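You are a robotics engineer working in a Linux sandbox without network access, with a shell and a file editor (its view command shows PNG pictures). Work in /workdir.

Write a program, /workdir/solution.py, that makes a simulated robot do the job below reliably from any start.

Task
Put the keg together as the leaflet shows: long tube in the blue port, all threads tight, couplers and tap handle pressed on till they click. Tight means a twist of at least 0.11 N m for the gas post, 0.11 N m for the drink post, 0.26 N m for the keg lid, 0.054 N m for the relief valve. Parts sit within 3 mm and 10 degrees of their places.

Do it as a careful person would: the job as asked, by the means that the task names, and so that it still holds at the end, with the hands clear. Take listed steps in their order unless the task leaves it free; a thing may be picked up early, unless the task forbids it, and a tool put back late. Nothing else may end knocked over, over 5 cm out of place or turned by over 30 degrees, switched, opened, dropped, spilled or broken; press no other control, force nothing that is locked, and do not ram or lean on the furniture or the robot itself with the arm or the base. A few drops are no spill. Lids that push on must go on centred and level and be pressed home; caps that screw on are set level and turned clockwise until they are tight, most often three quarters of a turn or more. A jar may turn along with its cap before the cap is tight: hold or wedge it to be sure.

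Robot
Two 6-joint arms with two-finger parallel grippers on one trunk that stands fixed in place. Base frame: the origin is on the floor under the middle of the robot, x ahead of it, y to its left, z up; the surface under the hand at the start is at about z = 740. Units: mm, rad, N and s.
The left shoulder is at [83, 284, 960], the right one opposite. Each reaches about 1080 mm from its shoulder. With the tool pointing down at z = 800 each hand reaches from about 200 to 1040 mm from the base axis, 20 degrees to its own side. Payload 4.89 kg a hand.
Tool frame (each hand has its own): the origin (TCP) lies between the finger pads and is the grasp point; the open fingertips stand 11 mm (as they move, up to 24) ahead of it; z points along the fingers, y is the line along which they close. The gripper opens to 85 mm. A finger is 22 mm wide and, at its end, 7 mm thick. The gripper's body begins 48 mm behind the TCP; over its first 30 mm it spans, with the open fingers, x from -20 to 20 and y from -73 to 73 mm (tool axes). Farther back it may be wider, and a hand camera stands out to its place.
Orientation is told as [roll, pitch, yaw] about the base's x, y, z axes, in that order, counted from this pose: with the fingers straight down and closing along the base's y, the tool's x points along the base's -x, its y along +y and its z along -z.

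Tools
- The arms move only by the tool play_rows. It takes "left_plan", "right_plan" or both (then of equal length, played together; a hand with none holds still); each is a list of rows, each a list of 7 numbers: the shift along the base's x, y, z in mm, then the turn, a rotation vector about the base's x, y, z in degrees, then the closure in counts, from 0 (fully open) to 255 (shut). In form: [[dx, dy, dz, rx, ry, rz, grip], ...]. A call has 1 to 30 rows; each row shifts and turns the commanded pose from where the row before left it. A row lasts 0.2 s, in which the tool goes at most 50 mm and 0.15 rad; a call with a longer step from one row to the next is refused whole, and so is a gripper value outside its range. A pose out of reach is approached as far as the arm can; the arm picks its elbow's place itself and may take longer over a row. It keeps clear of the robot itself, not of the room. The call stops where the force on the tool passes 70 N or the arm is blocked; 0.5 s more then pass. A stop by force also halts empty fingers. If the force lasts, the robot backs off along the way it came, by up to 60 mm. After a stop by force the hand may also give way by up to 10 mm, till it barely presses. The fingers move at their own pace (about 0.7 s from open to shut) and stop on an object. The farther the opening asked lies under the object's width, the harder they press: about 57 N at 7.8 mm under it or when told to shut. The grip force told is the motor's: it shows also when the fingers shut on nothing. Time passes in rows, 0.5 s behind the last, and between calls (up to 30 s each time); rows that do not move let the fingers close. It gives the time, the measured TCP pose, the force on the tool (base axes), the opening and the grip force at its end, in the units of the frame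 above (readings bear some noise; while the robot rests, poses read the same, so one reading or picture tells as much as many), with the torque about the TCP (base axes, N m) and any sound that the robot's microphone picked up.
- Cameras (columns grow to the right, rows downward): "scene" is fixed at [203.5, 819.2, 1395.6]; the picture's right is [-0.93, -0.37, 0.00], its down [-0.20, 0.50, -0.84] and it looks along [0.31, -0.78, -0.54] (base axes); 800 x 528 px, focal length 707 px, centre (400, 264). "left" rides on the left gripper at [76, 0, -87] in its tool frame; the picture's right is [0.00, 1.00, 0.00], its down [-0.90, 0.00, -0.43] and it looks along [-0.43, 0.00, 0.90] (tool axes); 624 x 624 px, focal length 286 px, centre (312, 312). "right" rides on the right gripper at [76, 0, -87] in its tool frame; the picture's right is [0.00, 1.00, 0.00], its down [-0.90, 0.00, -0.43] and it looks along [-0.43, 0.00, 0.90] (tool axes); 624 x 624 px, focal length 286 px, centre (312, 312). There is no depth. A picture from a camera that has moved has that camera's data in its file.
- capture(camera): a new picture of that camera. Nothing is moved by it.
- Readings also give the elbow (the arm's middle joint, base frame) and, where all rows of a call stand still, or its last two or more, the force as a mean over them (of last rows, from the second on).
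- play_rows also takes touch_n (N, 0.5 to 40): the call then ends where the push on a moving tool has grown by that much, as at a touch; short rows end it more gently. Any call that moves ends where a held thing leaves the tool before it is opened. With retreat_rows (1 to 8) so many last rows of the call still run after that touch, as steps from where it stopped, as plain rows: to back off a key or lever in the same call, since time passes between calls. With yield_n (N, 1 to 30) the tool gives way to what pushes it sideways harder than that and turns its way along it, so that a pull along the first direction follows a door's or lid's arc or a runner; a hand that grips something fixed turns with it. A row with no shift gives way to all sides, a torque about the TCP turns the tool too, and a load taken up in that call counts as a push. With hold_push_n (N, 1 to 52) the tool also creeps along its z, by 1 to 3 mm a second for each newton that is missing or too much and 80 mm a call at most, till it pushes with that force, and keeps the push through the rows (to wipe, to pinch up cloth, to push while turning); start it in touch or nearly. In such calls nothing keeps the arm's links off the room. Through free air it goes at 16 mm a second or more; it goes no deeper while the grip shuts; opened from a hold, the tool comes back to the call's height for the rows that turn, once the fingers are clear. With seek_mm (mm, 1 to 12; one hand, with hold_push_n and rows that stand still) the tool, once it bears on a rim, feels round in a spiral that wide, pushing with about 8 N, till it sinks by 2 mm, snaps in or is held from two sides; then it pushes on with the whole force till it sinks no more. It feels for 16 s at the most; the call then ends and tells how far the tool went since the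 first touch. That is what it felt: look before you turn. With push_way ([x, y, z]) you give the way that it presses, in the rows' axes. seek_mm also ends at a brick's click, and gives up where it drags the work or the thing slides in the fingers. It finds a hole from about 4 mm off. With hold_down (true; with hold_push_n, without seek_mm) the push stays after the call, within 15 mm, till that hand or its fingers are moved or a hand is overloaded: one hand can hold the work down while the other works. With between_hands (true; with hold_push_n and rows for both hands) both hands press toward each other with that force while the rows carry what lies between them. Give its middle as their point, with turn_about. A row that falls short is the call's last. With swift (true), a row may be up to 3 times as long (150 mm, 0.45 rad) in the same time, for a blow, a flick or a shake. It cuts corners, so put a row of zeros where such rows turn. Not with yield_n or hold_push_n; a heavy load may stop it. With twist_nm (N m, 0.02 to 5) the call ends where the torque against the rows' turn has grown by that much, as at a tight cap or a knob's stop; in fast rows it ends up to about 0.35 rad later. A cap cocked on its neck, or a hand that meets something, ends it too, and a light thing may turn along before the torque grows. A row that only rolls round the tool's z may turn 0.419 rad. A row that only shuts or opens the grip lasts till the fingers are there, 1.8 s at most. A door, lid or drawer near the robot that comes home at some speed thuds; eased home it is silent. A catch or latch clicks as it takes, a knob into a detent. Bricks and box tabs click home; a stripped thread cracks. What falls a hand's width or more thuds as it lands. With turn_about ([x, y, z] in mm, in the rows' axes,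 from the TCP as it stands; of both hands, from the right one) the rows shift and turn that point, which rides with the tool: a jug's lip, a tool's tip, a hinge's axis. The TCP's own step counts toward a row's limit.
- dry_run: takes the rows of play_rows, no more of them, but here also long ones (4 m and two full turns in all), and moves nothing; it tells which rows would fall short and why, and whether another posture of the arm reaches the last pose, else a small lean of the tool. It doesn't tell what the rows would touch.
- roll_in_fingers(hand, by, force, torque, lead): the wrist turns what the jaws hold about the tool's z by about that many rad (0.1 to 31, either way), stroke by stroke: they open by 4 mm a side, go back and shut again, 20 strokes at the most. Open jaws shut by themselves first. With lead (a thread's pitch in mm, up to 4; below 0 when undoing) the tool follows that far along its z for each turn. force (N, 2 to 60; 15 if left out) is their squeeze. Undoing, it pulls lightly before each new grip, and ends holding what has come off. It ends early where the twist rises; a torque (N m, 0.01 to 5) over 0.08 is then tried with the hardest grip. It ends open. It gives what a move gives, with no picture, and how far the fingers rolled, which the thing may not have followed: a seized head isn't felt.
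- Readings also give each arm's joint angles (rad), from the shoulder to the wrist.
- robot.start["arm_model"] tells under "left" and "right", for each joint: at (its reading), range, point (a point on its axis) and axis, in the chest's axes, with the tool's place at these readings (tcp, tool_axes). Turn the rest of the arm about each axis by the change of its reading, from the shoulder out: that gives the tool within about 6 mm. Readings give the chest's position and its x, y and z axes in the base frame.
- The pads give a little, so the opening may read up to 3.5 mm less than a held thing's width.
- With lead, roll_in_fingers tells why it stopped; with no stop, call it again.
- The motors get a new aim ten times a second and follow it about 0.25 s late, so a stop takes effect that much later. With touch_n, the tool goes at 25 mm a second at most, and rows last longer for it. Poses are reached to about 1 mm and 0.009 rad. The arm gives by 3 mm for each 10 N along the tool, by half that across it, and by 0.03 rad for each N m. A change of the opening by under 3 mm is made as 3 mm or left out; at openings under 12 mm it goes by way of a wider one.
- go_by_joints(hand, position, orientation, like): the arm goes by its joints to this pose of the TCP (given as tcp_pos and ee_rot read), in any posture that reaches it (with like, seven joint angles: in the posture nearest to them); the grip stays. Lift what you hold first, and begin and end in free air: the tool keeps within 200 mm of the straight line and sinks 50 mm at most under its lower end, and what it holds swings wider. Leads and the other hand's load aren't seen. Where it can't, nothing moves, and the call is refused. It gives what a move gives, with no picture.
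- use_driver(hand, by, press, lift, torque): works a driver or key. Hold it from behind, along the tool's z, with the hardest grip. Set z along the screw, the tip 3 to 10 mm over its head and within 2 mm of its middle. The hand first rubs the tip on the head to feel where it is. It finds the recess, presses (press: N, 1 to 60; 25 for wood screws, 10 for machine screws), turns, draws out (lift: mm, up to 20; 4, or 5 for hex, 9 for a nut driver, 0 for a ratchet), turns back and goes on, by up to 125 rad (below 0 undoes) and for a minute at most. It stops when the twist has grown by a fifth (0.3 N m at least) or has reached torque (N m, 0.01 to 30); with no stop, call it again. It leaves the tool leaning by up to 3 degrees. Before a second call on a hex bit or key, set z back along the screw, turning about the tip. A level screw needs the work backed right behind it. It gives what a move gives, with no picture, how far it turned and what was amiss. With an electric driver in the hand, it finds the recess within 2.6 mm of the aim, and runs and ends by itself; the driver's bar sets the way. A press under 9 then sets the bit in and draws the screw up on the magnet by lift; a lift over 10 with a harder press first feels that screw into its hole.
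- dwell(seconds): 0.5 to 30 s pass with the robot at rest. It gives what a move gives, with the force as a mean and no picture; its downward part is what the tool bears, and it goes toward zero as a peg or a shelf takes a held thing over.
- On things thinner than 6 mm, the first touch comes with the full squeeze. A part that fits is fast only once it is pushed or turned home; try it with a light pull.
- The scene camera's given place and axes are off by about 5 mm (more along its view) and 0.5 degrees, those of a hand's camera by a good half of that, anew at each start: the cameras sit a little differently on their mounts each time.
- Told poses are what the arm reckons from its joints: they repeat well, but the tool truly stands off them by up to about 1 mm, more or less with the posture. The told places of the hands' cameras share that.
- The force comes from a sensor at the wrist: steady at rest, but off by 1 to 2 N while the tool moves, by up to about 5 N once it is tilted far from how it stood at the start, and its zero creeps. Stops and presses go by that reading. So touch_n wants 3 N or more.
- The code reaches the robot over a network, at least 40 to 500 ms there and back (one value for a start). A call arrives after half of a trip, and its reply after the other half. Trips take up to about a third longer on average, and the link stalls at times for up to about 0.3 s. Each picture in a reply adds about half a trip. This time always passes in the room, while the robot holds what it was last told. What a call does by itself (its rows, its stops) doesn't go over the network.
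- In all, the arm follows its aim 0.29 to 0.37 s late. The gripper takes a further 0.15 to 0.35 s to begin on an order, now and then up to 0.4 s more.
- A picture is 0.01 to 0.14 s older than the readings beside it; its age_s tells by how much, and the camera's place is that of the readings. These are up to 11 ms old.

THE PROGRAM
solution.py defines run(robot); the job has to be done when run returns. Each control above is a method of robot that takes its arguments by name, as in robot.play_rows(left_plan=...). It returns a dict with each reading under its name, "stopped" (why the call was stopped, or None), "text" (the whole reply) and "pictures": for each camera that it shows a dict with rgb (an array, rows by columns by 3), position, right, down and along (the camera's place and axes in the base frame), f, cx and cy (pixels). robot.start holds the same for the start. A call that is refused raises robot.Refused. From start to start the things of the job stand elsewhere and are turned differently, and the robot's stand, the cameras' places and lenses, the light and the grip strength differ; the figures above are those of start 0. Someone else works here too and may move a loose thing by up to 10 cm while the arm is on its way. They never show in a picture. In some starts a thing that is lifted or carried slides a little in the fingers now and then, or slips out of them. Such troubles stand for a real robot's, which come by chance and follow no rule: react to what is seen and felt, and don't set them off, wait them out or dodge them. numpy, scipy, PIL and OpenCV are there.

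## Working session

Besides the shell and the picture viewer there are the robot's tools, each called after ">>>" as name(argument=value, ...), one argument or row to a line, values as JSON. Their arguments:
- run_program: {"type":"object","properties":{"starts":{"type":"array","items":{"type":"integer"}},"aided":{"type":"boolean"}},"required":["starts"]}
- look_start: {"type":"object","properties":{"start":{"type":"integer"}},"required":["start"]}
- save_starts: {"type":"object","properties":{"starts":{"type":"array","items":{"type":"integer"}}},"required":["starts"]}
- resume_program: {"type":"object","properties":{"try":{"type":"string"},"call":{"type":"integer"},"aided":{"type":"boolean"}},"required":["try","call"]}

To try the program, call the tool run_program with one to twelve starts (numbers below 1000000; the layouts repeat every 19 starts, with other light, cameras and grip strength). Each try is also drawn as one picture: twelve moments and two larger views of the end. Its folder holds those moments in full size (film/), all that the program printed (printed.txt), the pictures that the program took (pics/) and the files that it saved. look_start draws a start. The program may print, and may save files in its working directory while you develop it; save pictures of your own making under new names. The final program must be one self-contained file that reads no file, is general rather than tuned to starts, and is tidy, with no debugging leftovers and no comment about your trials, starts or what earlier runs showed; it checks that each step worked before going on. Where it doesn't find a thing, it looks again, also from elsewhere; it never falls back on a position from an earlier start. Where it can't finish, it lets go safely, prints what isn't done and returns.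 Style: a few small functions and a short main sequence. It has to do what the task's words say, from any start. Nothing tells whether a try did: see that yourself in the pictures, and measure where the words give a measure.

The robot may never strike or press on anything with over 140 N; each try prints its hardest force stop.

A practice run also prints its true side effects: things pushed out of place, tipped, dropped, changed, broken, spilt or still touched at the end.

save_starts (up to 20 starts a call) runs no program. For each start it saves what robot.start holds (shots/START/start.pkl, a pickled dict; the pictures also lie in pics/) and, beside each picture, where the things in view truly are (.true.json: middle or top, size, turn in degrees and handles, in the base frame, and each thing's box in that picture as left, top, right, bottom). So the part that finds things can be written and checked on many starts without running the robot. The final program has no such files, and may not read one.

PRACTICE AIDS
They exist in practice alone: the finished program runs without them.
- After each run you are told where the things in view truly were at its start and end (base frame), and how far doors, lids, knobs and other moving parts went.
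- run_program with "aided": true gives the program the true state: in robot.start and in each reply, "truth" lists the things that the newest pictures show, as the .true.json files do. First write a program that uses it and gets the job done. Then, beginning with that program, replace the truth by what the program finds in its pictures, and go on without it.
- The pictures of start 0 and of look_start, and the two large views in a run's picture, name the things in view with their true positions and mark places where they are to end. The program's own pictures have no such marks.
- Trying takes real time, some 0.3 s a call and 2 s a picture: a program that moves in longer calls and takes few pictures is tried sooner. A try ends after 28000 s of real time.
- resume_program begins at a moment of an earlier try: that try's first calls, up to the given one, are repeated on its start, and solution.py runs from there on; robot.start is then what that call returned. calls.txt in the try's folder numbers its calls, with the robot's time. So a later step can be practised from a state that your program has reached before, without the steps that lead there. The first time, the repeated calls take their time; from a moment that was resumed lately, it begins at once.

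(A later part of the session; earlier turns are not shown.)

View /workdir/runs/002_start4/pics/000_scene.png

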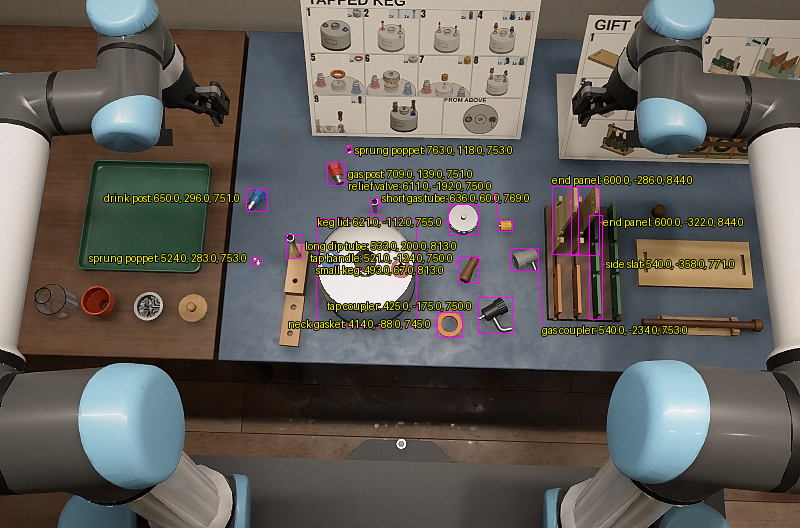

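```bash
cd /workdir; grep -o '{"name": "keg leaflet[^}]*}' shots/*/pics/*.true.json | head -3; grep -o '{"name": "tube rack[^}]*}' shots/*/pics/*.true.json | head -2
cat > dev/base0.py <<'E'
import numpy as np, time, pickle
from scipy.spatial.transform import Rotation as Rot
R0=np.diag([-1.,1,-1])
def rot(v): return Rot.from_rotvec(v).as_matrix()
def Rz(d): return rot([0,0,np.radians(d)])
def Ry(d): return rot([0,np.radians(d),0])
def Rx(d): return rot([np.radians(d),0,0])
CAM=np.array([76,0,-87.]); ALONG=np.array([-.4279,0,.9038])
class Arm:
    def __init__(s,robot,name):
        s.r=robot; s.n=name; s.grip=0; s.upd(robot.start)
    def upd(s,r):
        s.last=r
        s.p=np.array(r[s.n+'_tcp_pos'],float); s.R=Rot.from_euler('xyz',r[s.n+'_ee_rot']).as_matrix()@R0
        s.F=np.array(r[s.n+'_wrist_force']); s.w=r[s.n+'_gripper_width']
        return r
    def play(s,rows,**k):
        return s.upd(s.r.play_rows(**{s.n+'_plan':[[float(x) for x in r] for r in rows]},**k))
    def go(s,p=None,R=None,step=40,**k):
        p=s.p if p is None else np.array(p,float); R=s.R if R is None else R
        d=p-s.p; w=Rot.from_matrix(R@s.R.T).as_rotvec()
        n=int(max(1,np.ceil(np.linalg.norm(d)/step),np.ceil(np.linalg.norm(w)/.14)))
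        rows=[[*(d/n),*np.degrees(w/n),s.grip]]*n
        for i in range(0,n,30): r=s.play(rows[i:i+30],**k)
        return r
    def look(s,target,R,dist):
        s.go(np.array(target)-R@(ALONG*dist)-R@CAM,R)
        return s.r.capture(camera=s.n)
E
cat dev/base0.py > solution.py; cat >> solution.py <<'E'
def run(robot):
    L=Arm(robot,'left'); Rr=Arm(robot,'right')
    print(robot.start.get('truth'))
    print([m for m in dir(robot) if not m.startswith('_')])
    r=Rr.go([500,-350,1150]); print(r['text']); print(r.keys())
    R=Ry(-30)@R0
    for y in (110,0,-110):
      for (x,z) in ((800,940),(765,875),(730,810)):
        r=L.look([x,y+9,z],R,185)
        print(r['text'])
E
```

```text
shots/1/pics/000_left.true.json:{"name": "keg leaflet", "centre": [732.0, -125.0, 873.0], "size": [420.0, 193.0, 265.0], "yaw": -87.0, "tilt": 0, "foot_top_z": [740.0, 1005.0], "box": [0, 305, 252, 584]}
shots/1/pics/000_right.true.json:{"name": "keg leaflet", "centre": [732.0, -125.0, 873.0], "size": [420.0, 193.0, 265.0], "yaw": -87.0, "tilt": 0, "foot_top_z": [740.0, 1005.0], "box": [300, 225, 624, 450]}
shots/1/pics/000_scene.true.json:{"name": "keg leaflet", "centre": [732.0, -125.0, 873.0], "size": [420.0, 193.0, 265.0], "yaw": -87.0, "tilt": 0, "foot_top_z": [740.0, 1005.0], "box": [314, 9, 530, 168]}
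shots/1/pics/000_left.true.json:{"name": "tube rack", "centre": [443.0, 140.0, 757.0], "size": [36.0, 192.0, 34.0], "yaw": -72.0, "tilt": 0, "foot_top_z": [740.0, 774.0], "box": [217, 65, 305, 251]}
shots/1/pics/000_right.true.json:{"name": "tube rack", "centre": [443.0, 140.0, 757.0], "size": [36.0, 192.0, 34.0], "yaw": -72.0, "tilt": 0, "foot_top_z": [740.0, 774.0]}
```

```bash
cd /workdir; cat dev/base0.py > solution.py; cat >> solution.py <<'E'
def run(robot):
    L=Arm(robot,'left'); A=Arm(robot,'right')
    print([m for m in dir(robot) if not m.startswith('_')])
    r=L.go([500,350,1150]); print(r['text']); print(r.keys())
    R=Ry(-30)@R0
    for y in (-140,-45,50,140):
      for (x,z) in ((810,945),(775,875),(742,810),(810,945)):
        r=A.look([x-y*.05,y-159,z],R,175)
    print(r['text'])
E
```

```text
(no output)
```

>>> run_program(
  starts=[9],
  aided=true,
)

```text
start 9: the program ran to its end; ended at 26 s after 33 calls; force stops 0; side effects: none; picture: runs/003_start9/film.png
truly, at the start (base frame, mm): small keg middle [455.0, -45.0, 813.0], turned -90.0 degrees; short gas tube middle [662.0, 93.0, 769.0], turned 23.0 degrees; sprung poppet middle [290.0, 142.0, 753.0], turned 39.0 degrees; long dip tube middle [514.0, 134.0, 813.0], turned -97.0 degrees; sprung poppet middle [343.0, 67.0, 753.0], turned -23.0 degrees; neck gasket middle [486.0, -277.0, 745.0], turned 74.0 degrees; gas post middle [328.0, 7.0, 751.0], turned -29.0 degrees; gas coupler middle [581.0, -334.0, 753.0], turned -164.0 degrees; drink post middle [270.0, 91.0, 751.0], turned 165.0 degrees; tap coupler middle [623.0, -63.0, 750.0], turned 60.0 degrees; keg lid middle [255.0, -313.0, 755.0], turned -104.0 degrees; relief valve middle [344.0,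 -169.0, 750.0], turned 5.0 degrees; tap handle middle [409.0, -284.0, 750.0], turned 173.0 degrees; end panel middle [500.0, -386.0, 844.0], turned -90.0 degrees; end panel middle [500.0, -422.0, 844.0], turned -90.0 degrees; keg leaflet middle [803.0, -159.0, 873.0], turned -87.0 degrees
truly, at the end (base frame, mm): small keg middle [455.0, -45.0, 813.0], turned -90.0 degrees; short gas tube middle [662.0, 93.0, 769.0], turned 23.0 degrees; sprung poppet middle [290.0, 142.0, 753.0], turned 39.0 degrees; long dip tube middle [514.0, 134.0, 813.0], turned -97.0 degrees; sprung poppet middle [343.0, 67.0, 753.0], turned -23.0 degrees; neck gasket middle [486.0, -277.0, 745.0], turned 74.0 degrees; gas post middle [328.0, 7.0, 751.0], turned -29.0 degrees; gas coupler middle [581.0, -334.0, 753.0], turned -164.0 degrees; drink post middle [270.0, 91.0, 751.0], turned 165.0 degrees; tap coupler middle [623.0, -63.0, 750.0], turned 60.0 degrees; keg lid middle [255.0, -313.0, 755.0], turned -104.0 degrees; relief valve middle [344.0, -169.0, 750.0], turned 5.0 degrees; tap handle middle [409.0, -284.0, 750.0], turned 173.0 degrees; keg leaflet middle [803.0, -159.0, 873.0], turned -87.0 degrees; enamel tray middle [510.0, 405.0, 750.0], turned -90.0 degrees; tube rack middle [442.0, 143.0, 757.0], turned -97.0 degrees
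['Refused', 'start']
t: 2.1
left_tcp_pos: [499.3, 350.4, 1150.0]
left_ee_rot: [-0.003, -0.002, 0.0]
left_wrist_force: [-0.4, 0.5, -1.0]
left_moment: [-0.07, -0.06, 0.0]
left_gripper_width: 85.1
left_grasp_force: 0.1
left_joint angles: [-0.152, -0.161, 0.0, 1.7, 1.541, 1.567, -0.152]
left_elbow: [-6.1, 402.9, 1379.0]
right_tcp_pos: [613.4, -281.3, 1030.1]
right_ee_rot: [0.0, 0.0, 0.0]
right_wrist_force: [0.2, -0.3, 0.2]
right_moment: [0.05, 0.03, 0.0]
right_gripper_width: 85.1
right_grasp_force: 0.1
right_joint angles: [0.009, 0.183, 0.0, 1.662, 1.843, 1.571, 0.009]
right_elbow: [136.8, -411.8, 1377.9]
left joints allow a turn about the tool's z of: [2.793, -3.142]
chest position: [-0.2, 0.1, 960.0]
chest axes: [[1.0, 0.0001, 0.0], [-0.0001, 1.0, 0.0], [0.0, 0.0, 1.0]]
dict_keys(['stopped', 'text', 't', 'left_tcp_pos', 'left_ee_rot', 'left_wrist_force', 'left_moment', 'left_gripper_width', 'left_grasp_force', 'left_joint angles', 'left_elbow', 'right_tcp_pos', 'right_ee_rot', 'right_wrist_force', 'right_moment', 'right_gripper_width', 'right_grasp_force', 'right_joint angles', 'right_elbow', "left joints allow a turn about the tool's z of", 'chest position', 'chest axes', 'truth', 'pictures'])
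taken
```

```bash
cd /workdir; ls runs/003_start9 runs/003_start9/pics; cat runs/003_start9/calls.txt | head; cat > dev/mont.py <<'E'
import sys,glob
from PIL import Image, ImageDraw
# usage: mont out cols scale rot files...
out,cols,sc,rot=sys.argv[1],int(sys.argv[2]),float(sys.argv[3]),int(sys.argv[4])
fs=sys.argv[5:]
ims=[]
for f in fs:
    crop=None
    if ':' in f:
        f,c=f.split(':'); crop=tuple(int(x) for x in c.split(','))
    im=Image.open(f).convert('RGB')
    if crop: im=im.crop(crop)
    im=im.rotate(rot,expand=True); im=im.resize((int(im.width*sc),int(im.height*sc)),Image.LANCZOS)
    ImageDraw.Draw(im).text((3,3),f.split('/')[-1],fill=(255,0,255)); ims.append(im)
w=max(i.width for i in ims);h=max(i.height for i in ims)
M=Image.new('RGB',(w*cols,h*((len(ims)+cols-1)//cols)))
for k,i in enumerate(ims): M.paste(i,(k%cols*w,k//cols*h))
M.save(out)
E
```

```text
runs/003_start9:
calls.txt
film
film.png
pics
printed.txt
solution.py

runs/003_start9/pics:
000_left.json
000_left.png
000_right.json
000_right.png
000_scene.json
000_scene.png
003_right.json
003_right.png
006_right.json
006_right.png
008_right.json
008_right.png
010_right.json
010_right.png
012_right.json
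012_right.png
015_right.json
015_right.png
017_right.json
017_right.png
019_right.json
019_right.png
021_right.json
021_right.png
024_right.json
024_right.png
026_right.json
026_right.png
028_right.json
028_right.png
030_right.json
030_right.png
033_right.json
033_right.png
035_right.json
035_right.png
037_right.json
037_right.png
1 2.1 s play_rows
2 3.9 s play_rows
3 4.0 s capture
4 5.2 s play_rows
5 5.3 s capture
6 6.5 s play_rows
7 6.6 s capture
8 8.2 s play_rows
9 8.3 s capture
10 9.8 s play_rows
```

```bash
cd /workdir; P=runs/003_start9/pics; python3 dev/mont.py view/a.png 3 1 180 $P/030_right.png $P/021_right.png $P/003_right.png $P/033_right.png $P/024_right.png $P/006_right.png $P/035_right.png $P/026_right.png $P/008_right.png
```

```text
(no output)
```

View /workdir/view/a.png

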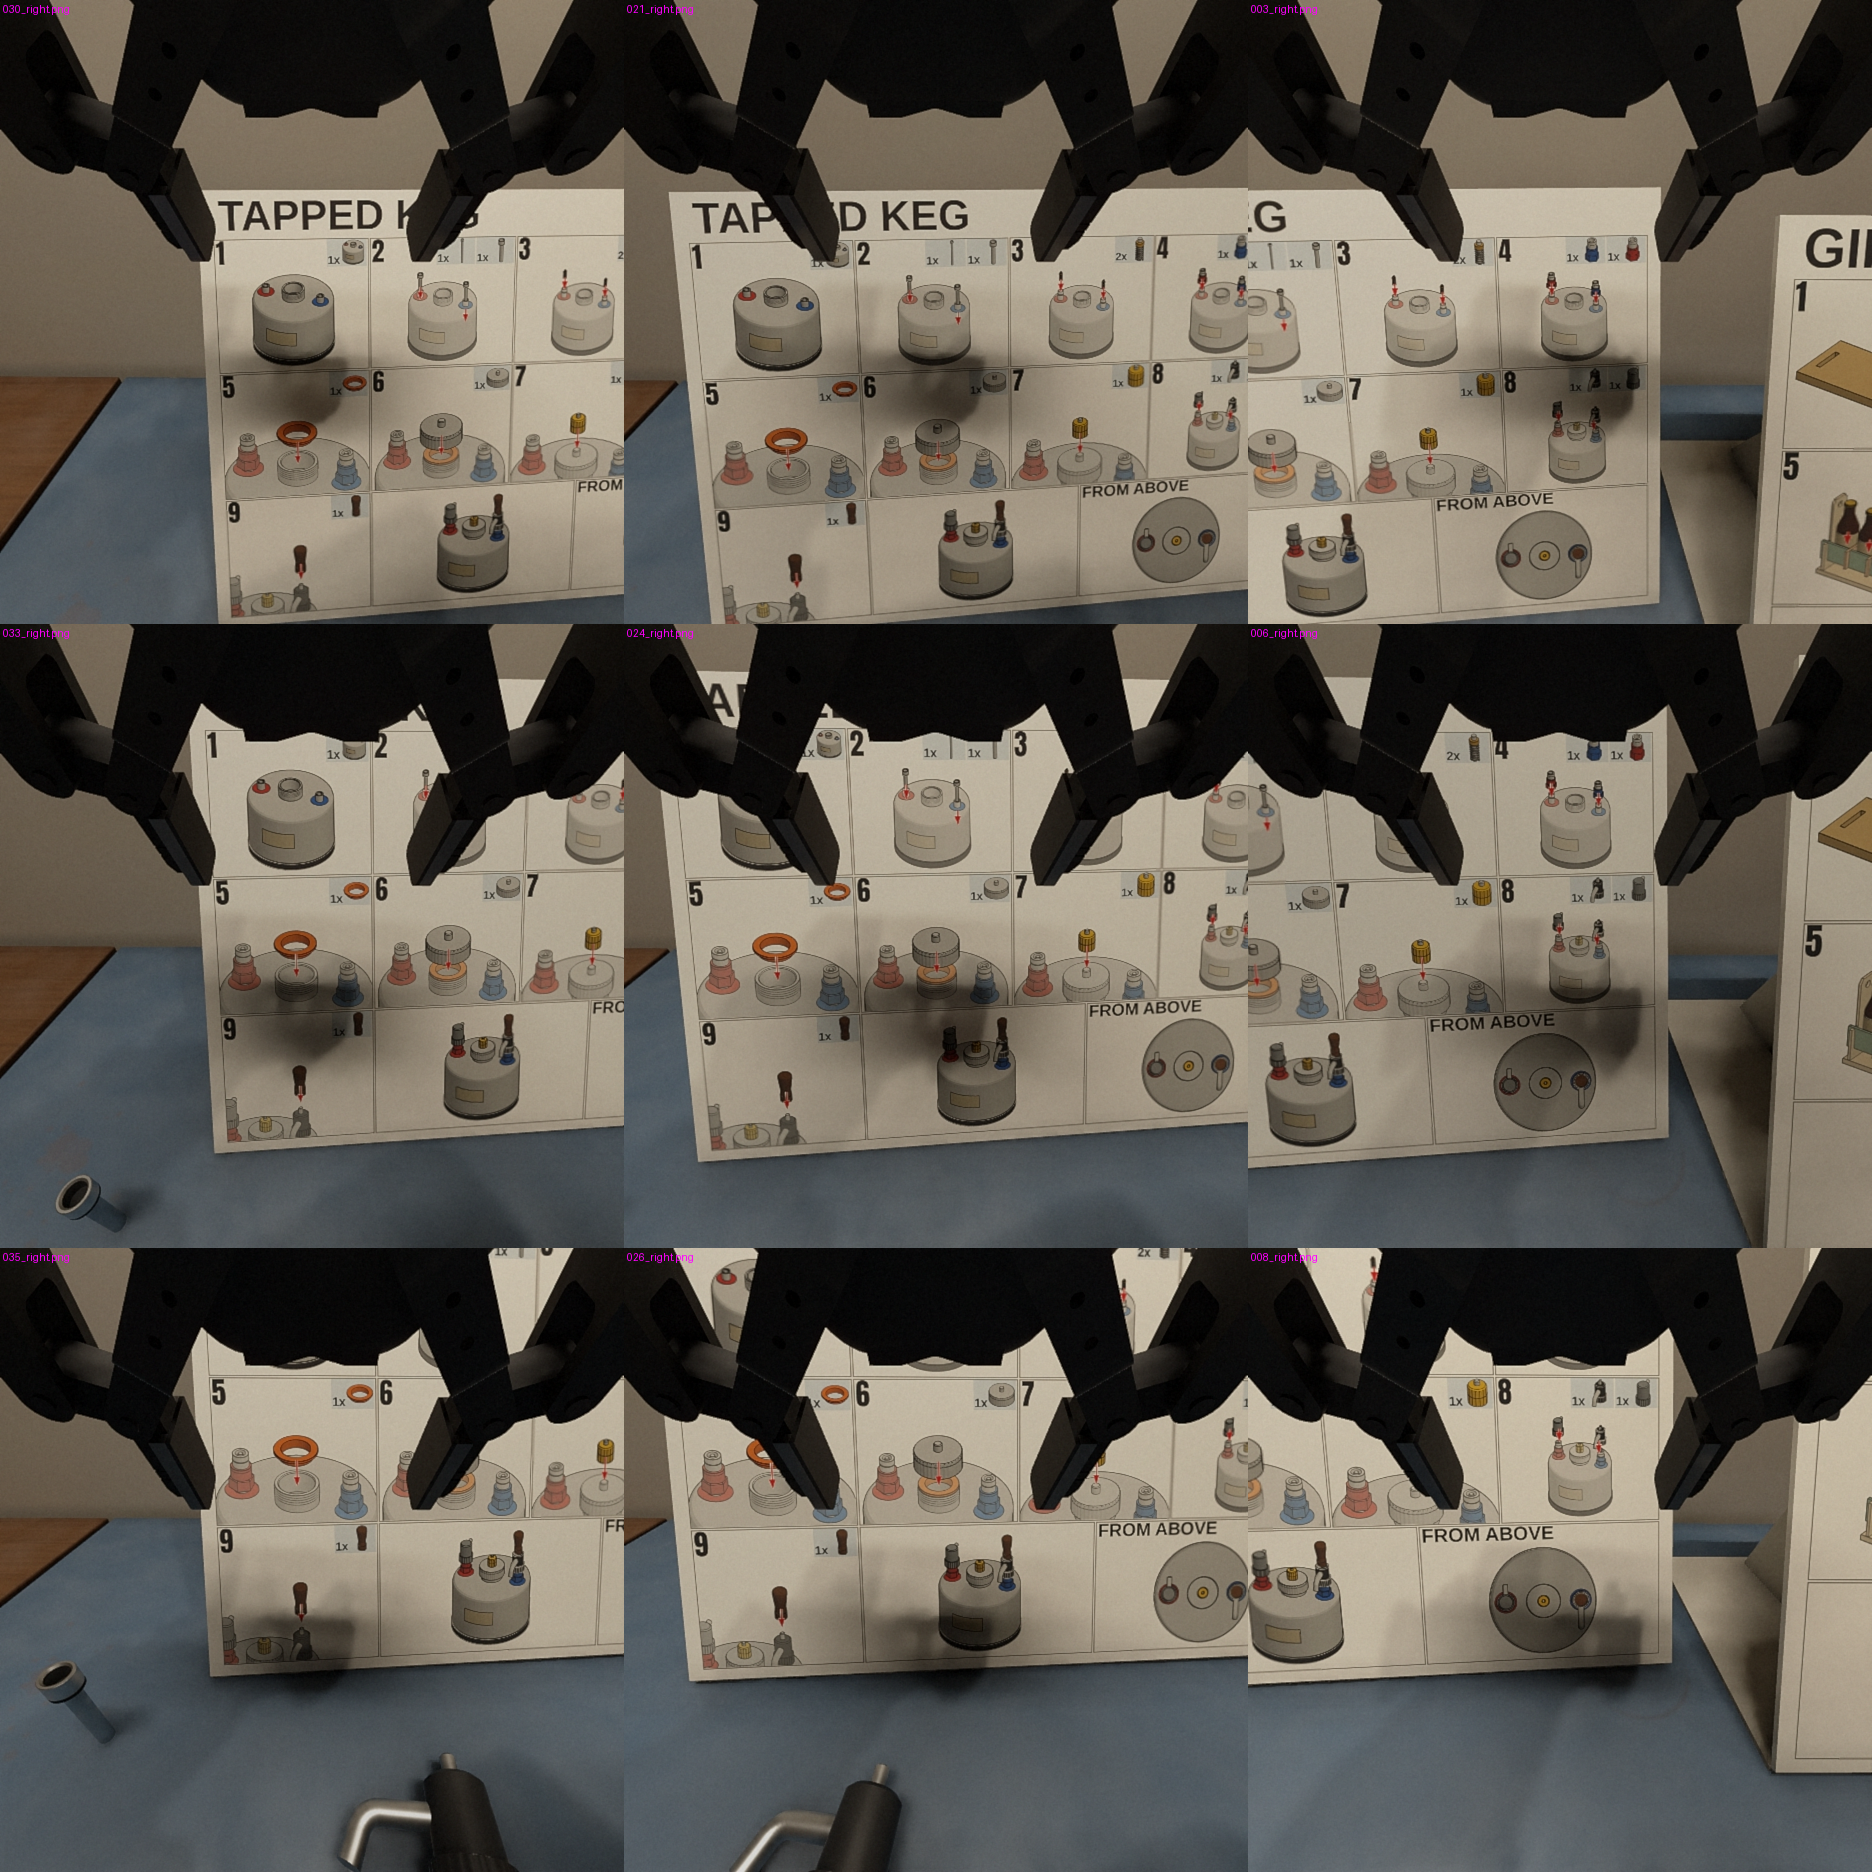

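```bash
cd /workdir; P=runs/003_start9/pics; python3 dev/mont.py view/a.png 2 4 180 $P/008_right.png:190,200,430,460 $P/026_right.png:170,220,410,480 $P/035_right.png:190,200,430,460 $P/024_right.png:60,360,400,520
cat dev/base0.py > solution.py; cat >> solution.py <<'E'
def run(robot):
    L=Arm(robot,'left'); A=Arm(robot,'right')
    L.go([450,400,1100]); A.go([450,-400,1100])
    def tour(A,name,c,dist,yaws,tilt=0):
        for yaw in yaws:
            R=Rz(yaw)@Ry(tilt)@R0
            A.go([*A.p[:2],1000])
            p=np.array(c)-R@(ALONG*dist)-R@CAM
            A.go([*p[:2],1000],R)
            r=A.look(c,R,dist); print(name,yaw,r['t'])
    tour(A,'keg',[455,-45,880],150,[0,90,-90])
    tour(A,'kegport',[455,-105,875],140,[0])
    tour(A,'kegport',[455,-105,875],140,[0],-40)
    tour(A,'kegtop',[455,-45,880],170,[0],25)
    tour(A,'lid',[255,-313,755],135,[0,90])
    tour(A,'valve',[344,-169,750],135,[0,90,180])
    tour(A,'gasket',[486,-277,745],135,[0])
    tour(A,'handle',[409,-284,750],135,[0,20])
    A.go([*A.p[:2],1050]); A.go([450,-400,1100],R0)
    tour(L,'dpost',[270,91,751],140,[0,-90,-175])
    tour(L,'poppet',[290,142,753],135,[0,-90])
    tour(L,'short',[662,93,769],160,[0])
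    tour(L,'long',[514,134,850],170,[-90])
E
```

```text
(no output)
```

View /workdir/view/a.png

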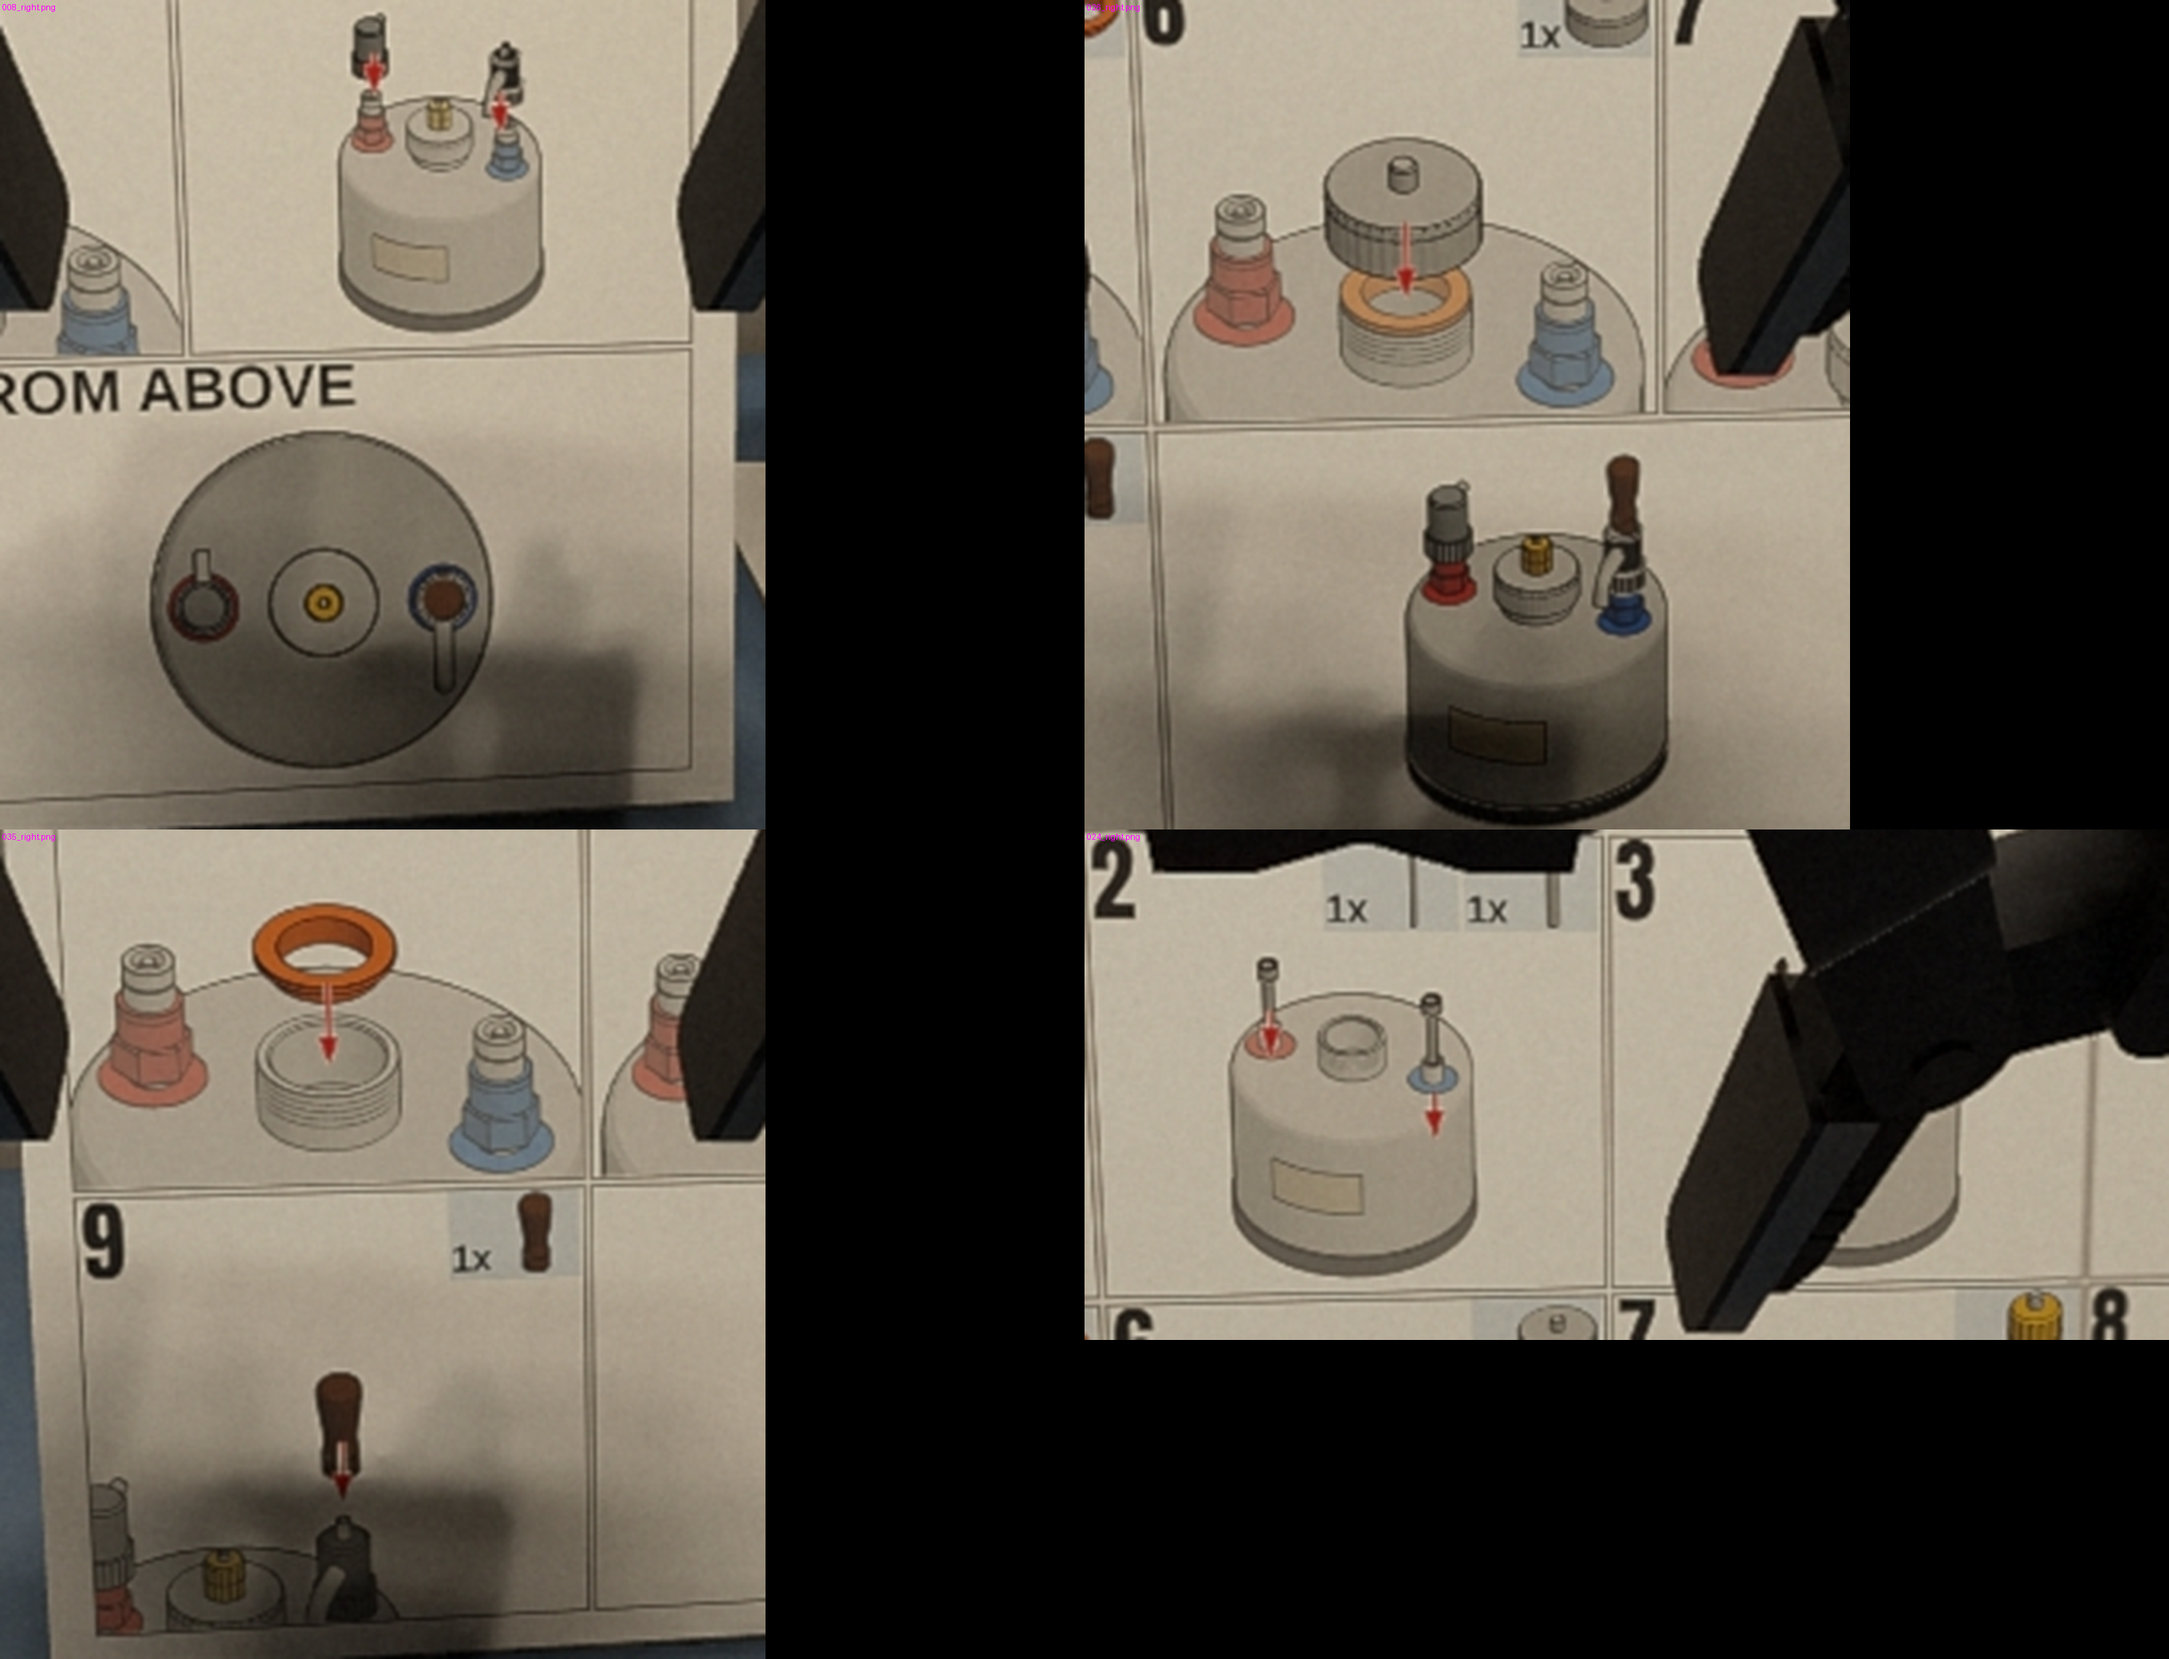

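>>> run_program(
  starts=[9],
  aided=true,
)

```text
start 9: the program crashed; ended at 10 s after 6 calls; force stops 0; side effects: none; picture: runs/004_start9/film.png
truly, at the start (base frame, mm): small keg middle [455.0, -45.0, 813.0], turned -90.0 degrees; short gas tube middle [662.0, 93.0, 769.0], turned 23.0 degrees; sprung poppet middle [290.0, 142.0, 753.0], turned 39.0 degrees; long dip tube middle [514.0, 134.0, 813.0], turned -97.0 degrees; sprung poppet middle [343.0, 67.0, 753.0], turned -23.0 degrees; neck gasket middle [486.0, -277.0, 745.0], turned 74.0 degrees; gas post middle [328.0, 7.0, 751.0], turned -29.0 degrees; gas coupler middle [581.0, -334.0, 753.0], turned -164.0 degrees; drink post middle [270.0, 91.0, 751.0], turned 165.0 degrees; tap coupler middle [623.0, -63.0, 750.0], turned 60.0 degrees; keg lid middle [255.0, -313.0, 755.0], turned -104.0 degrees; relief valve middle [344.0, -169.0, 750.0], turned 5.0 degrees; tap handle middle [409.0, -284.0, 750.0], turned 173.0 degrees; end panel middle [500.0, -386.0, 844.0], turned -90.0 degrees; end panel middle [500.0, -422.0, 844.0], turned -90.0 degrees; keg leaflet middle [803.0, -159.0, 873.0], turned -87.0 degrees
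truly, at the end (base frame, mm): small keg middle [455.0, -45.0, 813.0], turned -90.0 degrees; short gas tube middle [662.0, 93.0, 769.0], turned 23.0 degrees; sprung poppet middle [290.0, 142.0, 753.0], turned 39.0 degrees; long dip tube middle [514.0, 134.0, 813.0], turned -97.0 degrees; sprung poppet middle [343.0, 67.0, 753.0], turned -23.0 degrees; neck gasket middle [486.0, -277.0, 745.0], turned 74.0 degrees; gas post middle [328.0, 7.0, 751.0], turned -29.0 degrees; gas coupler middle [581.0, -334.0, 753.0], turned -164.0 degrees; drink post middle [270.0, 91.0, 751.0], turned 165.0 degrees; tap coupler middle [623.0, -63.0, 750.0], turned 60.0 degrees; keg lid middle [255.0, -313.0, 755.0], turned -104.0 degrees; relief valve middle [344.0, -169.0, 750.0], turned 5.0 degrees; tap handle middle [409.0, -284.0, 750.0], turned 173.0 degrees; tube rack middle [442.0, 143.0, 757.0], turned -97.0 degrees; flask funnel middle [330.0, 460.0, 768.0], turned -90.0 degrees; end panel middle [500.0, -386.0, 844.0], turned -90.0 degrees
Traceback (most recent call last):
  File "solution.py", line 39, in run
    tour(A,'keg',[455,-45,880],150,[0,90,-90])
    ~~~~^^^^^^^^^^^^^^^^^^^^^^^^^^^^^^^^^^^^^^
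  File "solution.py", line 38, in tour
    r=A.look(c,R,dist); print(name,yaw,r['t'])
                                       ~^^^^^
KeyError: 't'
```

```bash
cd /workdir; sed -i "s/print(name,yaw,r\['t'\])/print(name,yaw,list(r.keys()))/" solution.py
```

```text
(no output)
```

>>> run_program(
  starts=[9],
  aided=true,
)

```text
start 9: the program ran to its end; ended at 144 s after 88 calls; force stops 0; side effects: none; picture: runs/005_start9/film.png
truly, at the start (base frame, mm): small keg middle [455.0, -45.0, 813.0], turned -90.0 degrees; short gas tube middle [662.0, 93.0, 769.0], turned 23.0 degrees; sprung poppet middle [290.0, 142.0, 753.0], turned 39.0 degrees; long dip tube middle [514.0, 134.0, 813.0], turned -97.0 degrees; sprung poppet middle [343.0, 67.0, 753.0], turned -23.0 degrees; neck gasket middle [486.0, -277.0, 745.0], turned 74.0 degrees; gas post middle [328.0, 7.0, 751.0], turned -29.0 degrees; gas coupler middle [581.0, -334.0, 753.0], turned -164.0 degrees; drink post middle [270.0, 91.0, 751.0], turned 165.0 degrees; tap coupler middle [623.0, -63.0, 750.0], turned 60.0 degrees; keg lid middle [255.0, -313.0, 755.0], turned -104.0 degrees; relief valve middle [344.0, -169.0, 750.0], turned 5.0 degrees; tap handle middle [409.0, -284.0, 750.0], turned 173.0 degrees; end panel middle [500.0, -386.0, 844.0], turned -90.0 degrees; end panel middle [500.0, -422.0, 844.0], turned -90.0 degrees; keg leaflet middle [803.0, -159.0, 873.0], turned -87.0 degrees
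truly, at the end (base frame, mm): small keg middle [455.0, -45.0, 813.0], turned -90.0 degrees; short gas tube middle [662.0, 93.0, 769.0], turned 23.0 degrees; sprung poppet middle [290.0, 142.0, 753.0], turned 39.0 degrees; long dip tube middle [514.0, 134.0, 813.0], turned -97.0 degrees; sprung poppet middle [343.0, 67.0, 753.0], turned -23.0 degrees; neck gasket middle [486.0, -277.0, 745.0], turned 74.0 degrees; gas post middle [328.0, 7.0, 751.0], turned -29.0 degrees; gas coupler middle [581.0, -334.0, 753.0], turned -164.0 degrees; drink post middle [270.0, 91.0, 751.0], turned 165.0 degrees; tap coupler middle [623.0, -63.0, 750.0], turned 60.0 degrees; keg lid middle [255.0, -313.0, 755.0], turned -104.0 degrees; relief valve middle [344.0, -169.0, 750.0], turned 5.0 degrees; tap handle middle [409.0, -284.0, 750.0], turned 173.0 degrees; tube rack middle [442.0, 143.0, 757.0], turned -97.0 degrees; end panel middle [500.0, -386.0, 844.0], turned -90.0 degrees; end panel middle [500.0, -422.0, 844.0], turned -90.0 degrees
keg 0 ['stopped', 'text', 'taken', 'truth', 'pictures']
keg 90 ['stopped', 'text', 'taken', 'truth', 'pictures']
keg -90 ['stopped', 'text', 'taken', 'truth', 'pictures']
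kegport 0 ['stopped', 'text', 'taken', 'truth', 'pictures']
kegport 0 ['stopped', 'text', 'taken', 'truth', 'pictures']
kegtop 0 ['stopped', 'text', 'taken', 'truth', 'pictures']
lid 0 ['stopped', 'text', 'taken', 'truth', 'pictures']
lid 90 ['stopped', 'text', 'taken', 'truth', 'pictures']
valve 0 ['stopped', 'text', 'taken', 'truth', 'pictures']
valve 90 ['stopped', 'text', 'taken', 'truth', 'pictures']
valve 180 ['stopped', 'text', 'taken', 'truth', 'pictures']
gasket 0 ['stopped', 'text', 'taken', 'truth', 'pictures']
handle 0 ['stopped', 'text', 'taken', 'truth', 'pictures']
handle 20 ['stopped', 'text', 'taken', 'truth', 'pictures']
dpost 0 ['stopped', 'text', 'taken', 'truth', 'pictures']
dpost -90 ['stopped', 'text', 'taken', 'truth', 'pictures']
dpost -175 ['stopped', 'text', 'taken', 'truth', 'pictures']
poppet 0 ['stopped', 'text', 'taken', 'truth', 'pictures']
poppet -90 ['stopped', 'text', 'taken', 'truth', 'pictures']
short 0 ['stopped', 'text', 'taken', 'truth', 'pictures']
long -90 ['stopped', 'text', 'taken', 'truth', 'pictures']
```

```bash
cd /workdir; P=runs/005_start9/pics; F=($(ls $P/*.png | grep -v /000_)); echo ${F[@]}; python3 dev/mont.py view/a.png 3 1 180 ${F[@]:0:6}; python3 dev/mont.py view/b.png 5 1.6 180 $(for f in ${F[@]:6:15}; do echo $f:192,192,432,432; done)
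```

```text
runs/005_start9/pics/007_right.png runs/005_start9/pics/012_right.png runs/005_start9/pics/018_right.png runs/005_start9/pics/023_right.png runs/005_start9/pics/028_right.png runs/005_start9/pics/033_right.png runs/005_start9/pics/038_right.png runs/005_start9/pics/043_right.png runs/005_start9/pics/048_right.png runs/005_start9/pics/053_right.png runs/005_start9/pics/058_right.png runs/005_start9/pics/063_right.png runs/005_start9/pics/067_right.png runs/005_start9/pics/073_right.png runs/005_start9/pics/081_left.png runs/005_start9/pics/086_left.png runs/005_start9/pics/091_left.png runs/005_start9/pics/096_left.png runs/005_start9/pics/101_left.png runs/005_start9/pics/106_left.png runs/005_start9/pics/111_left.png
```

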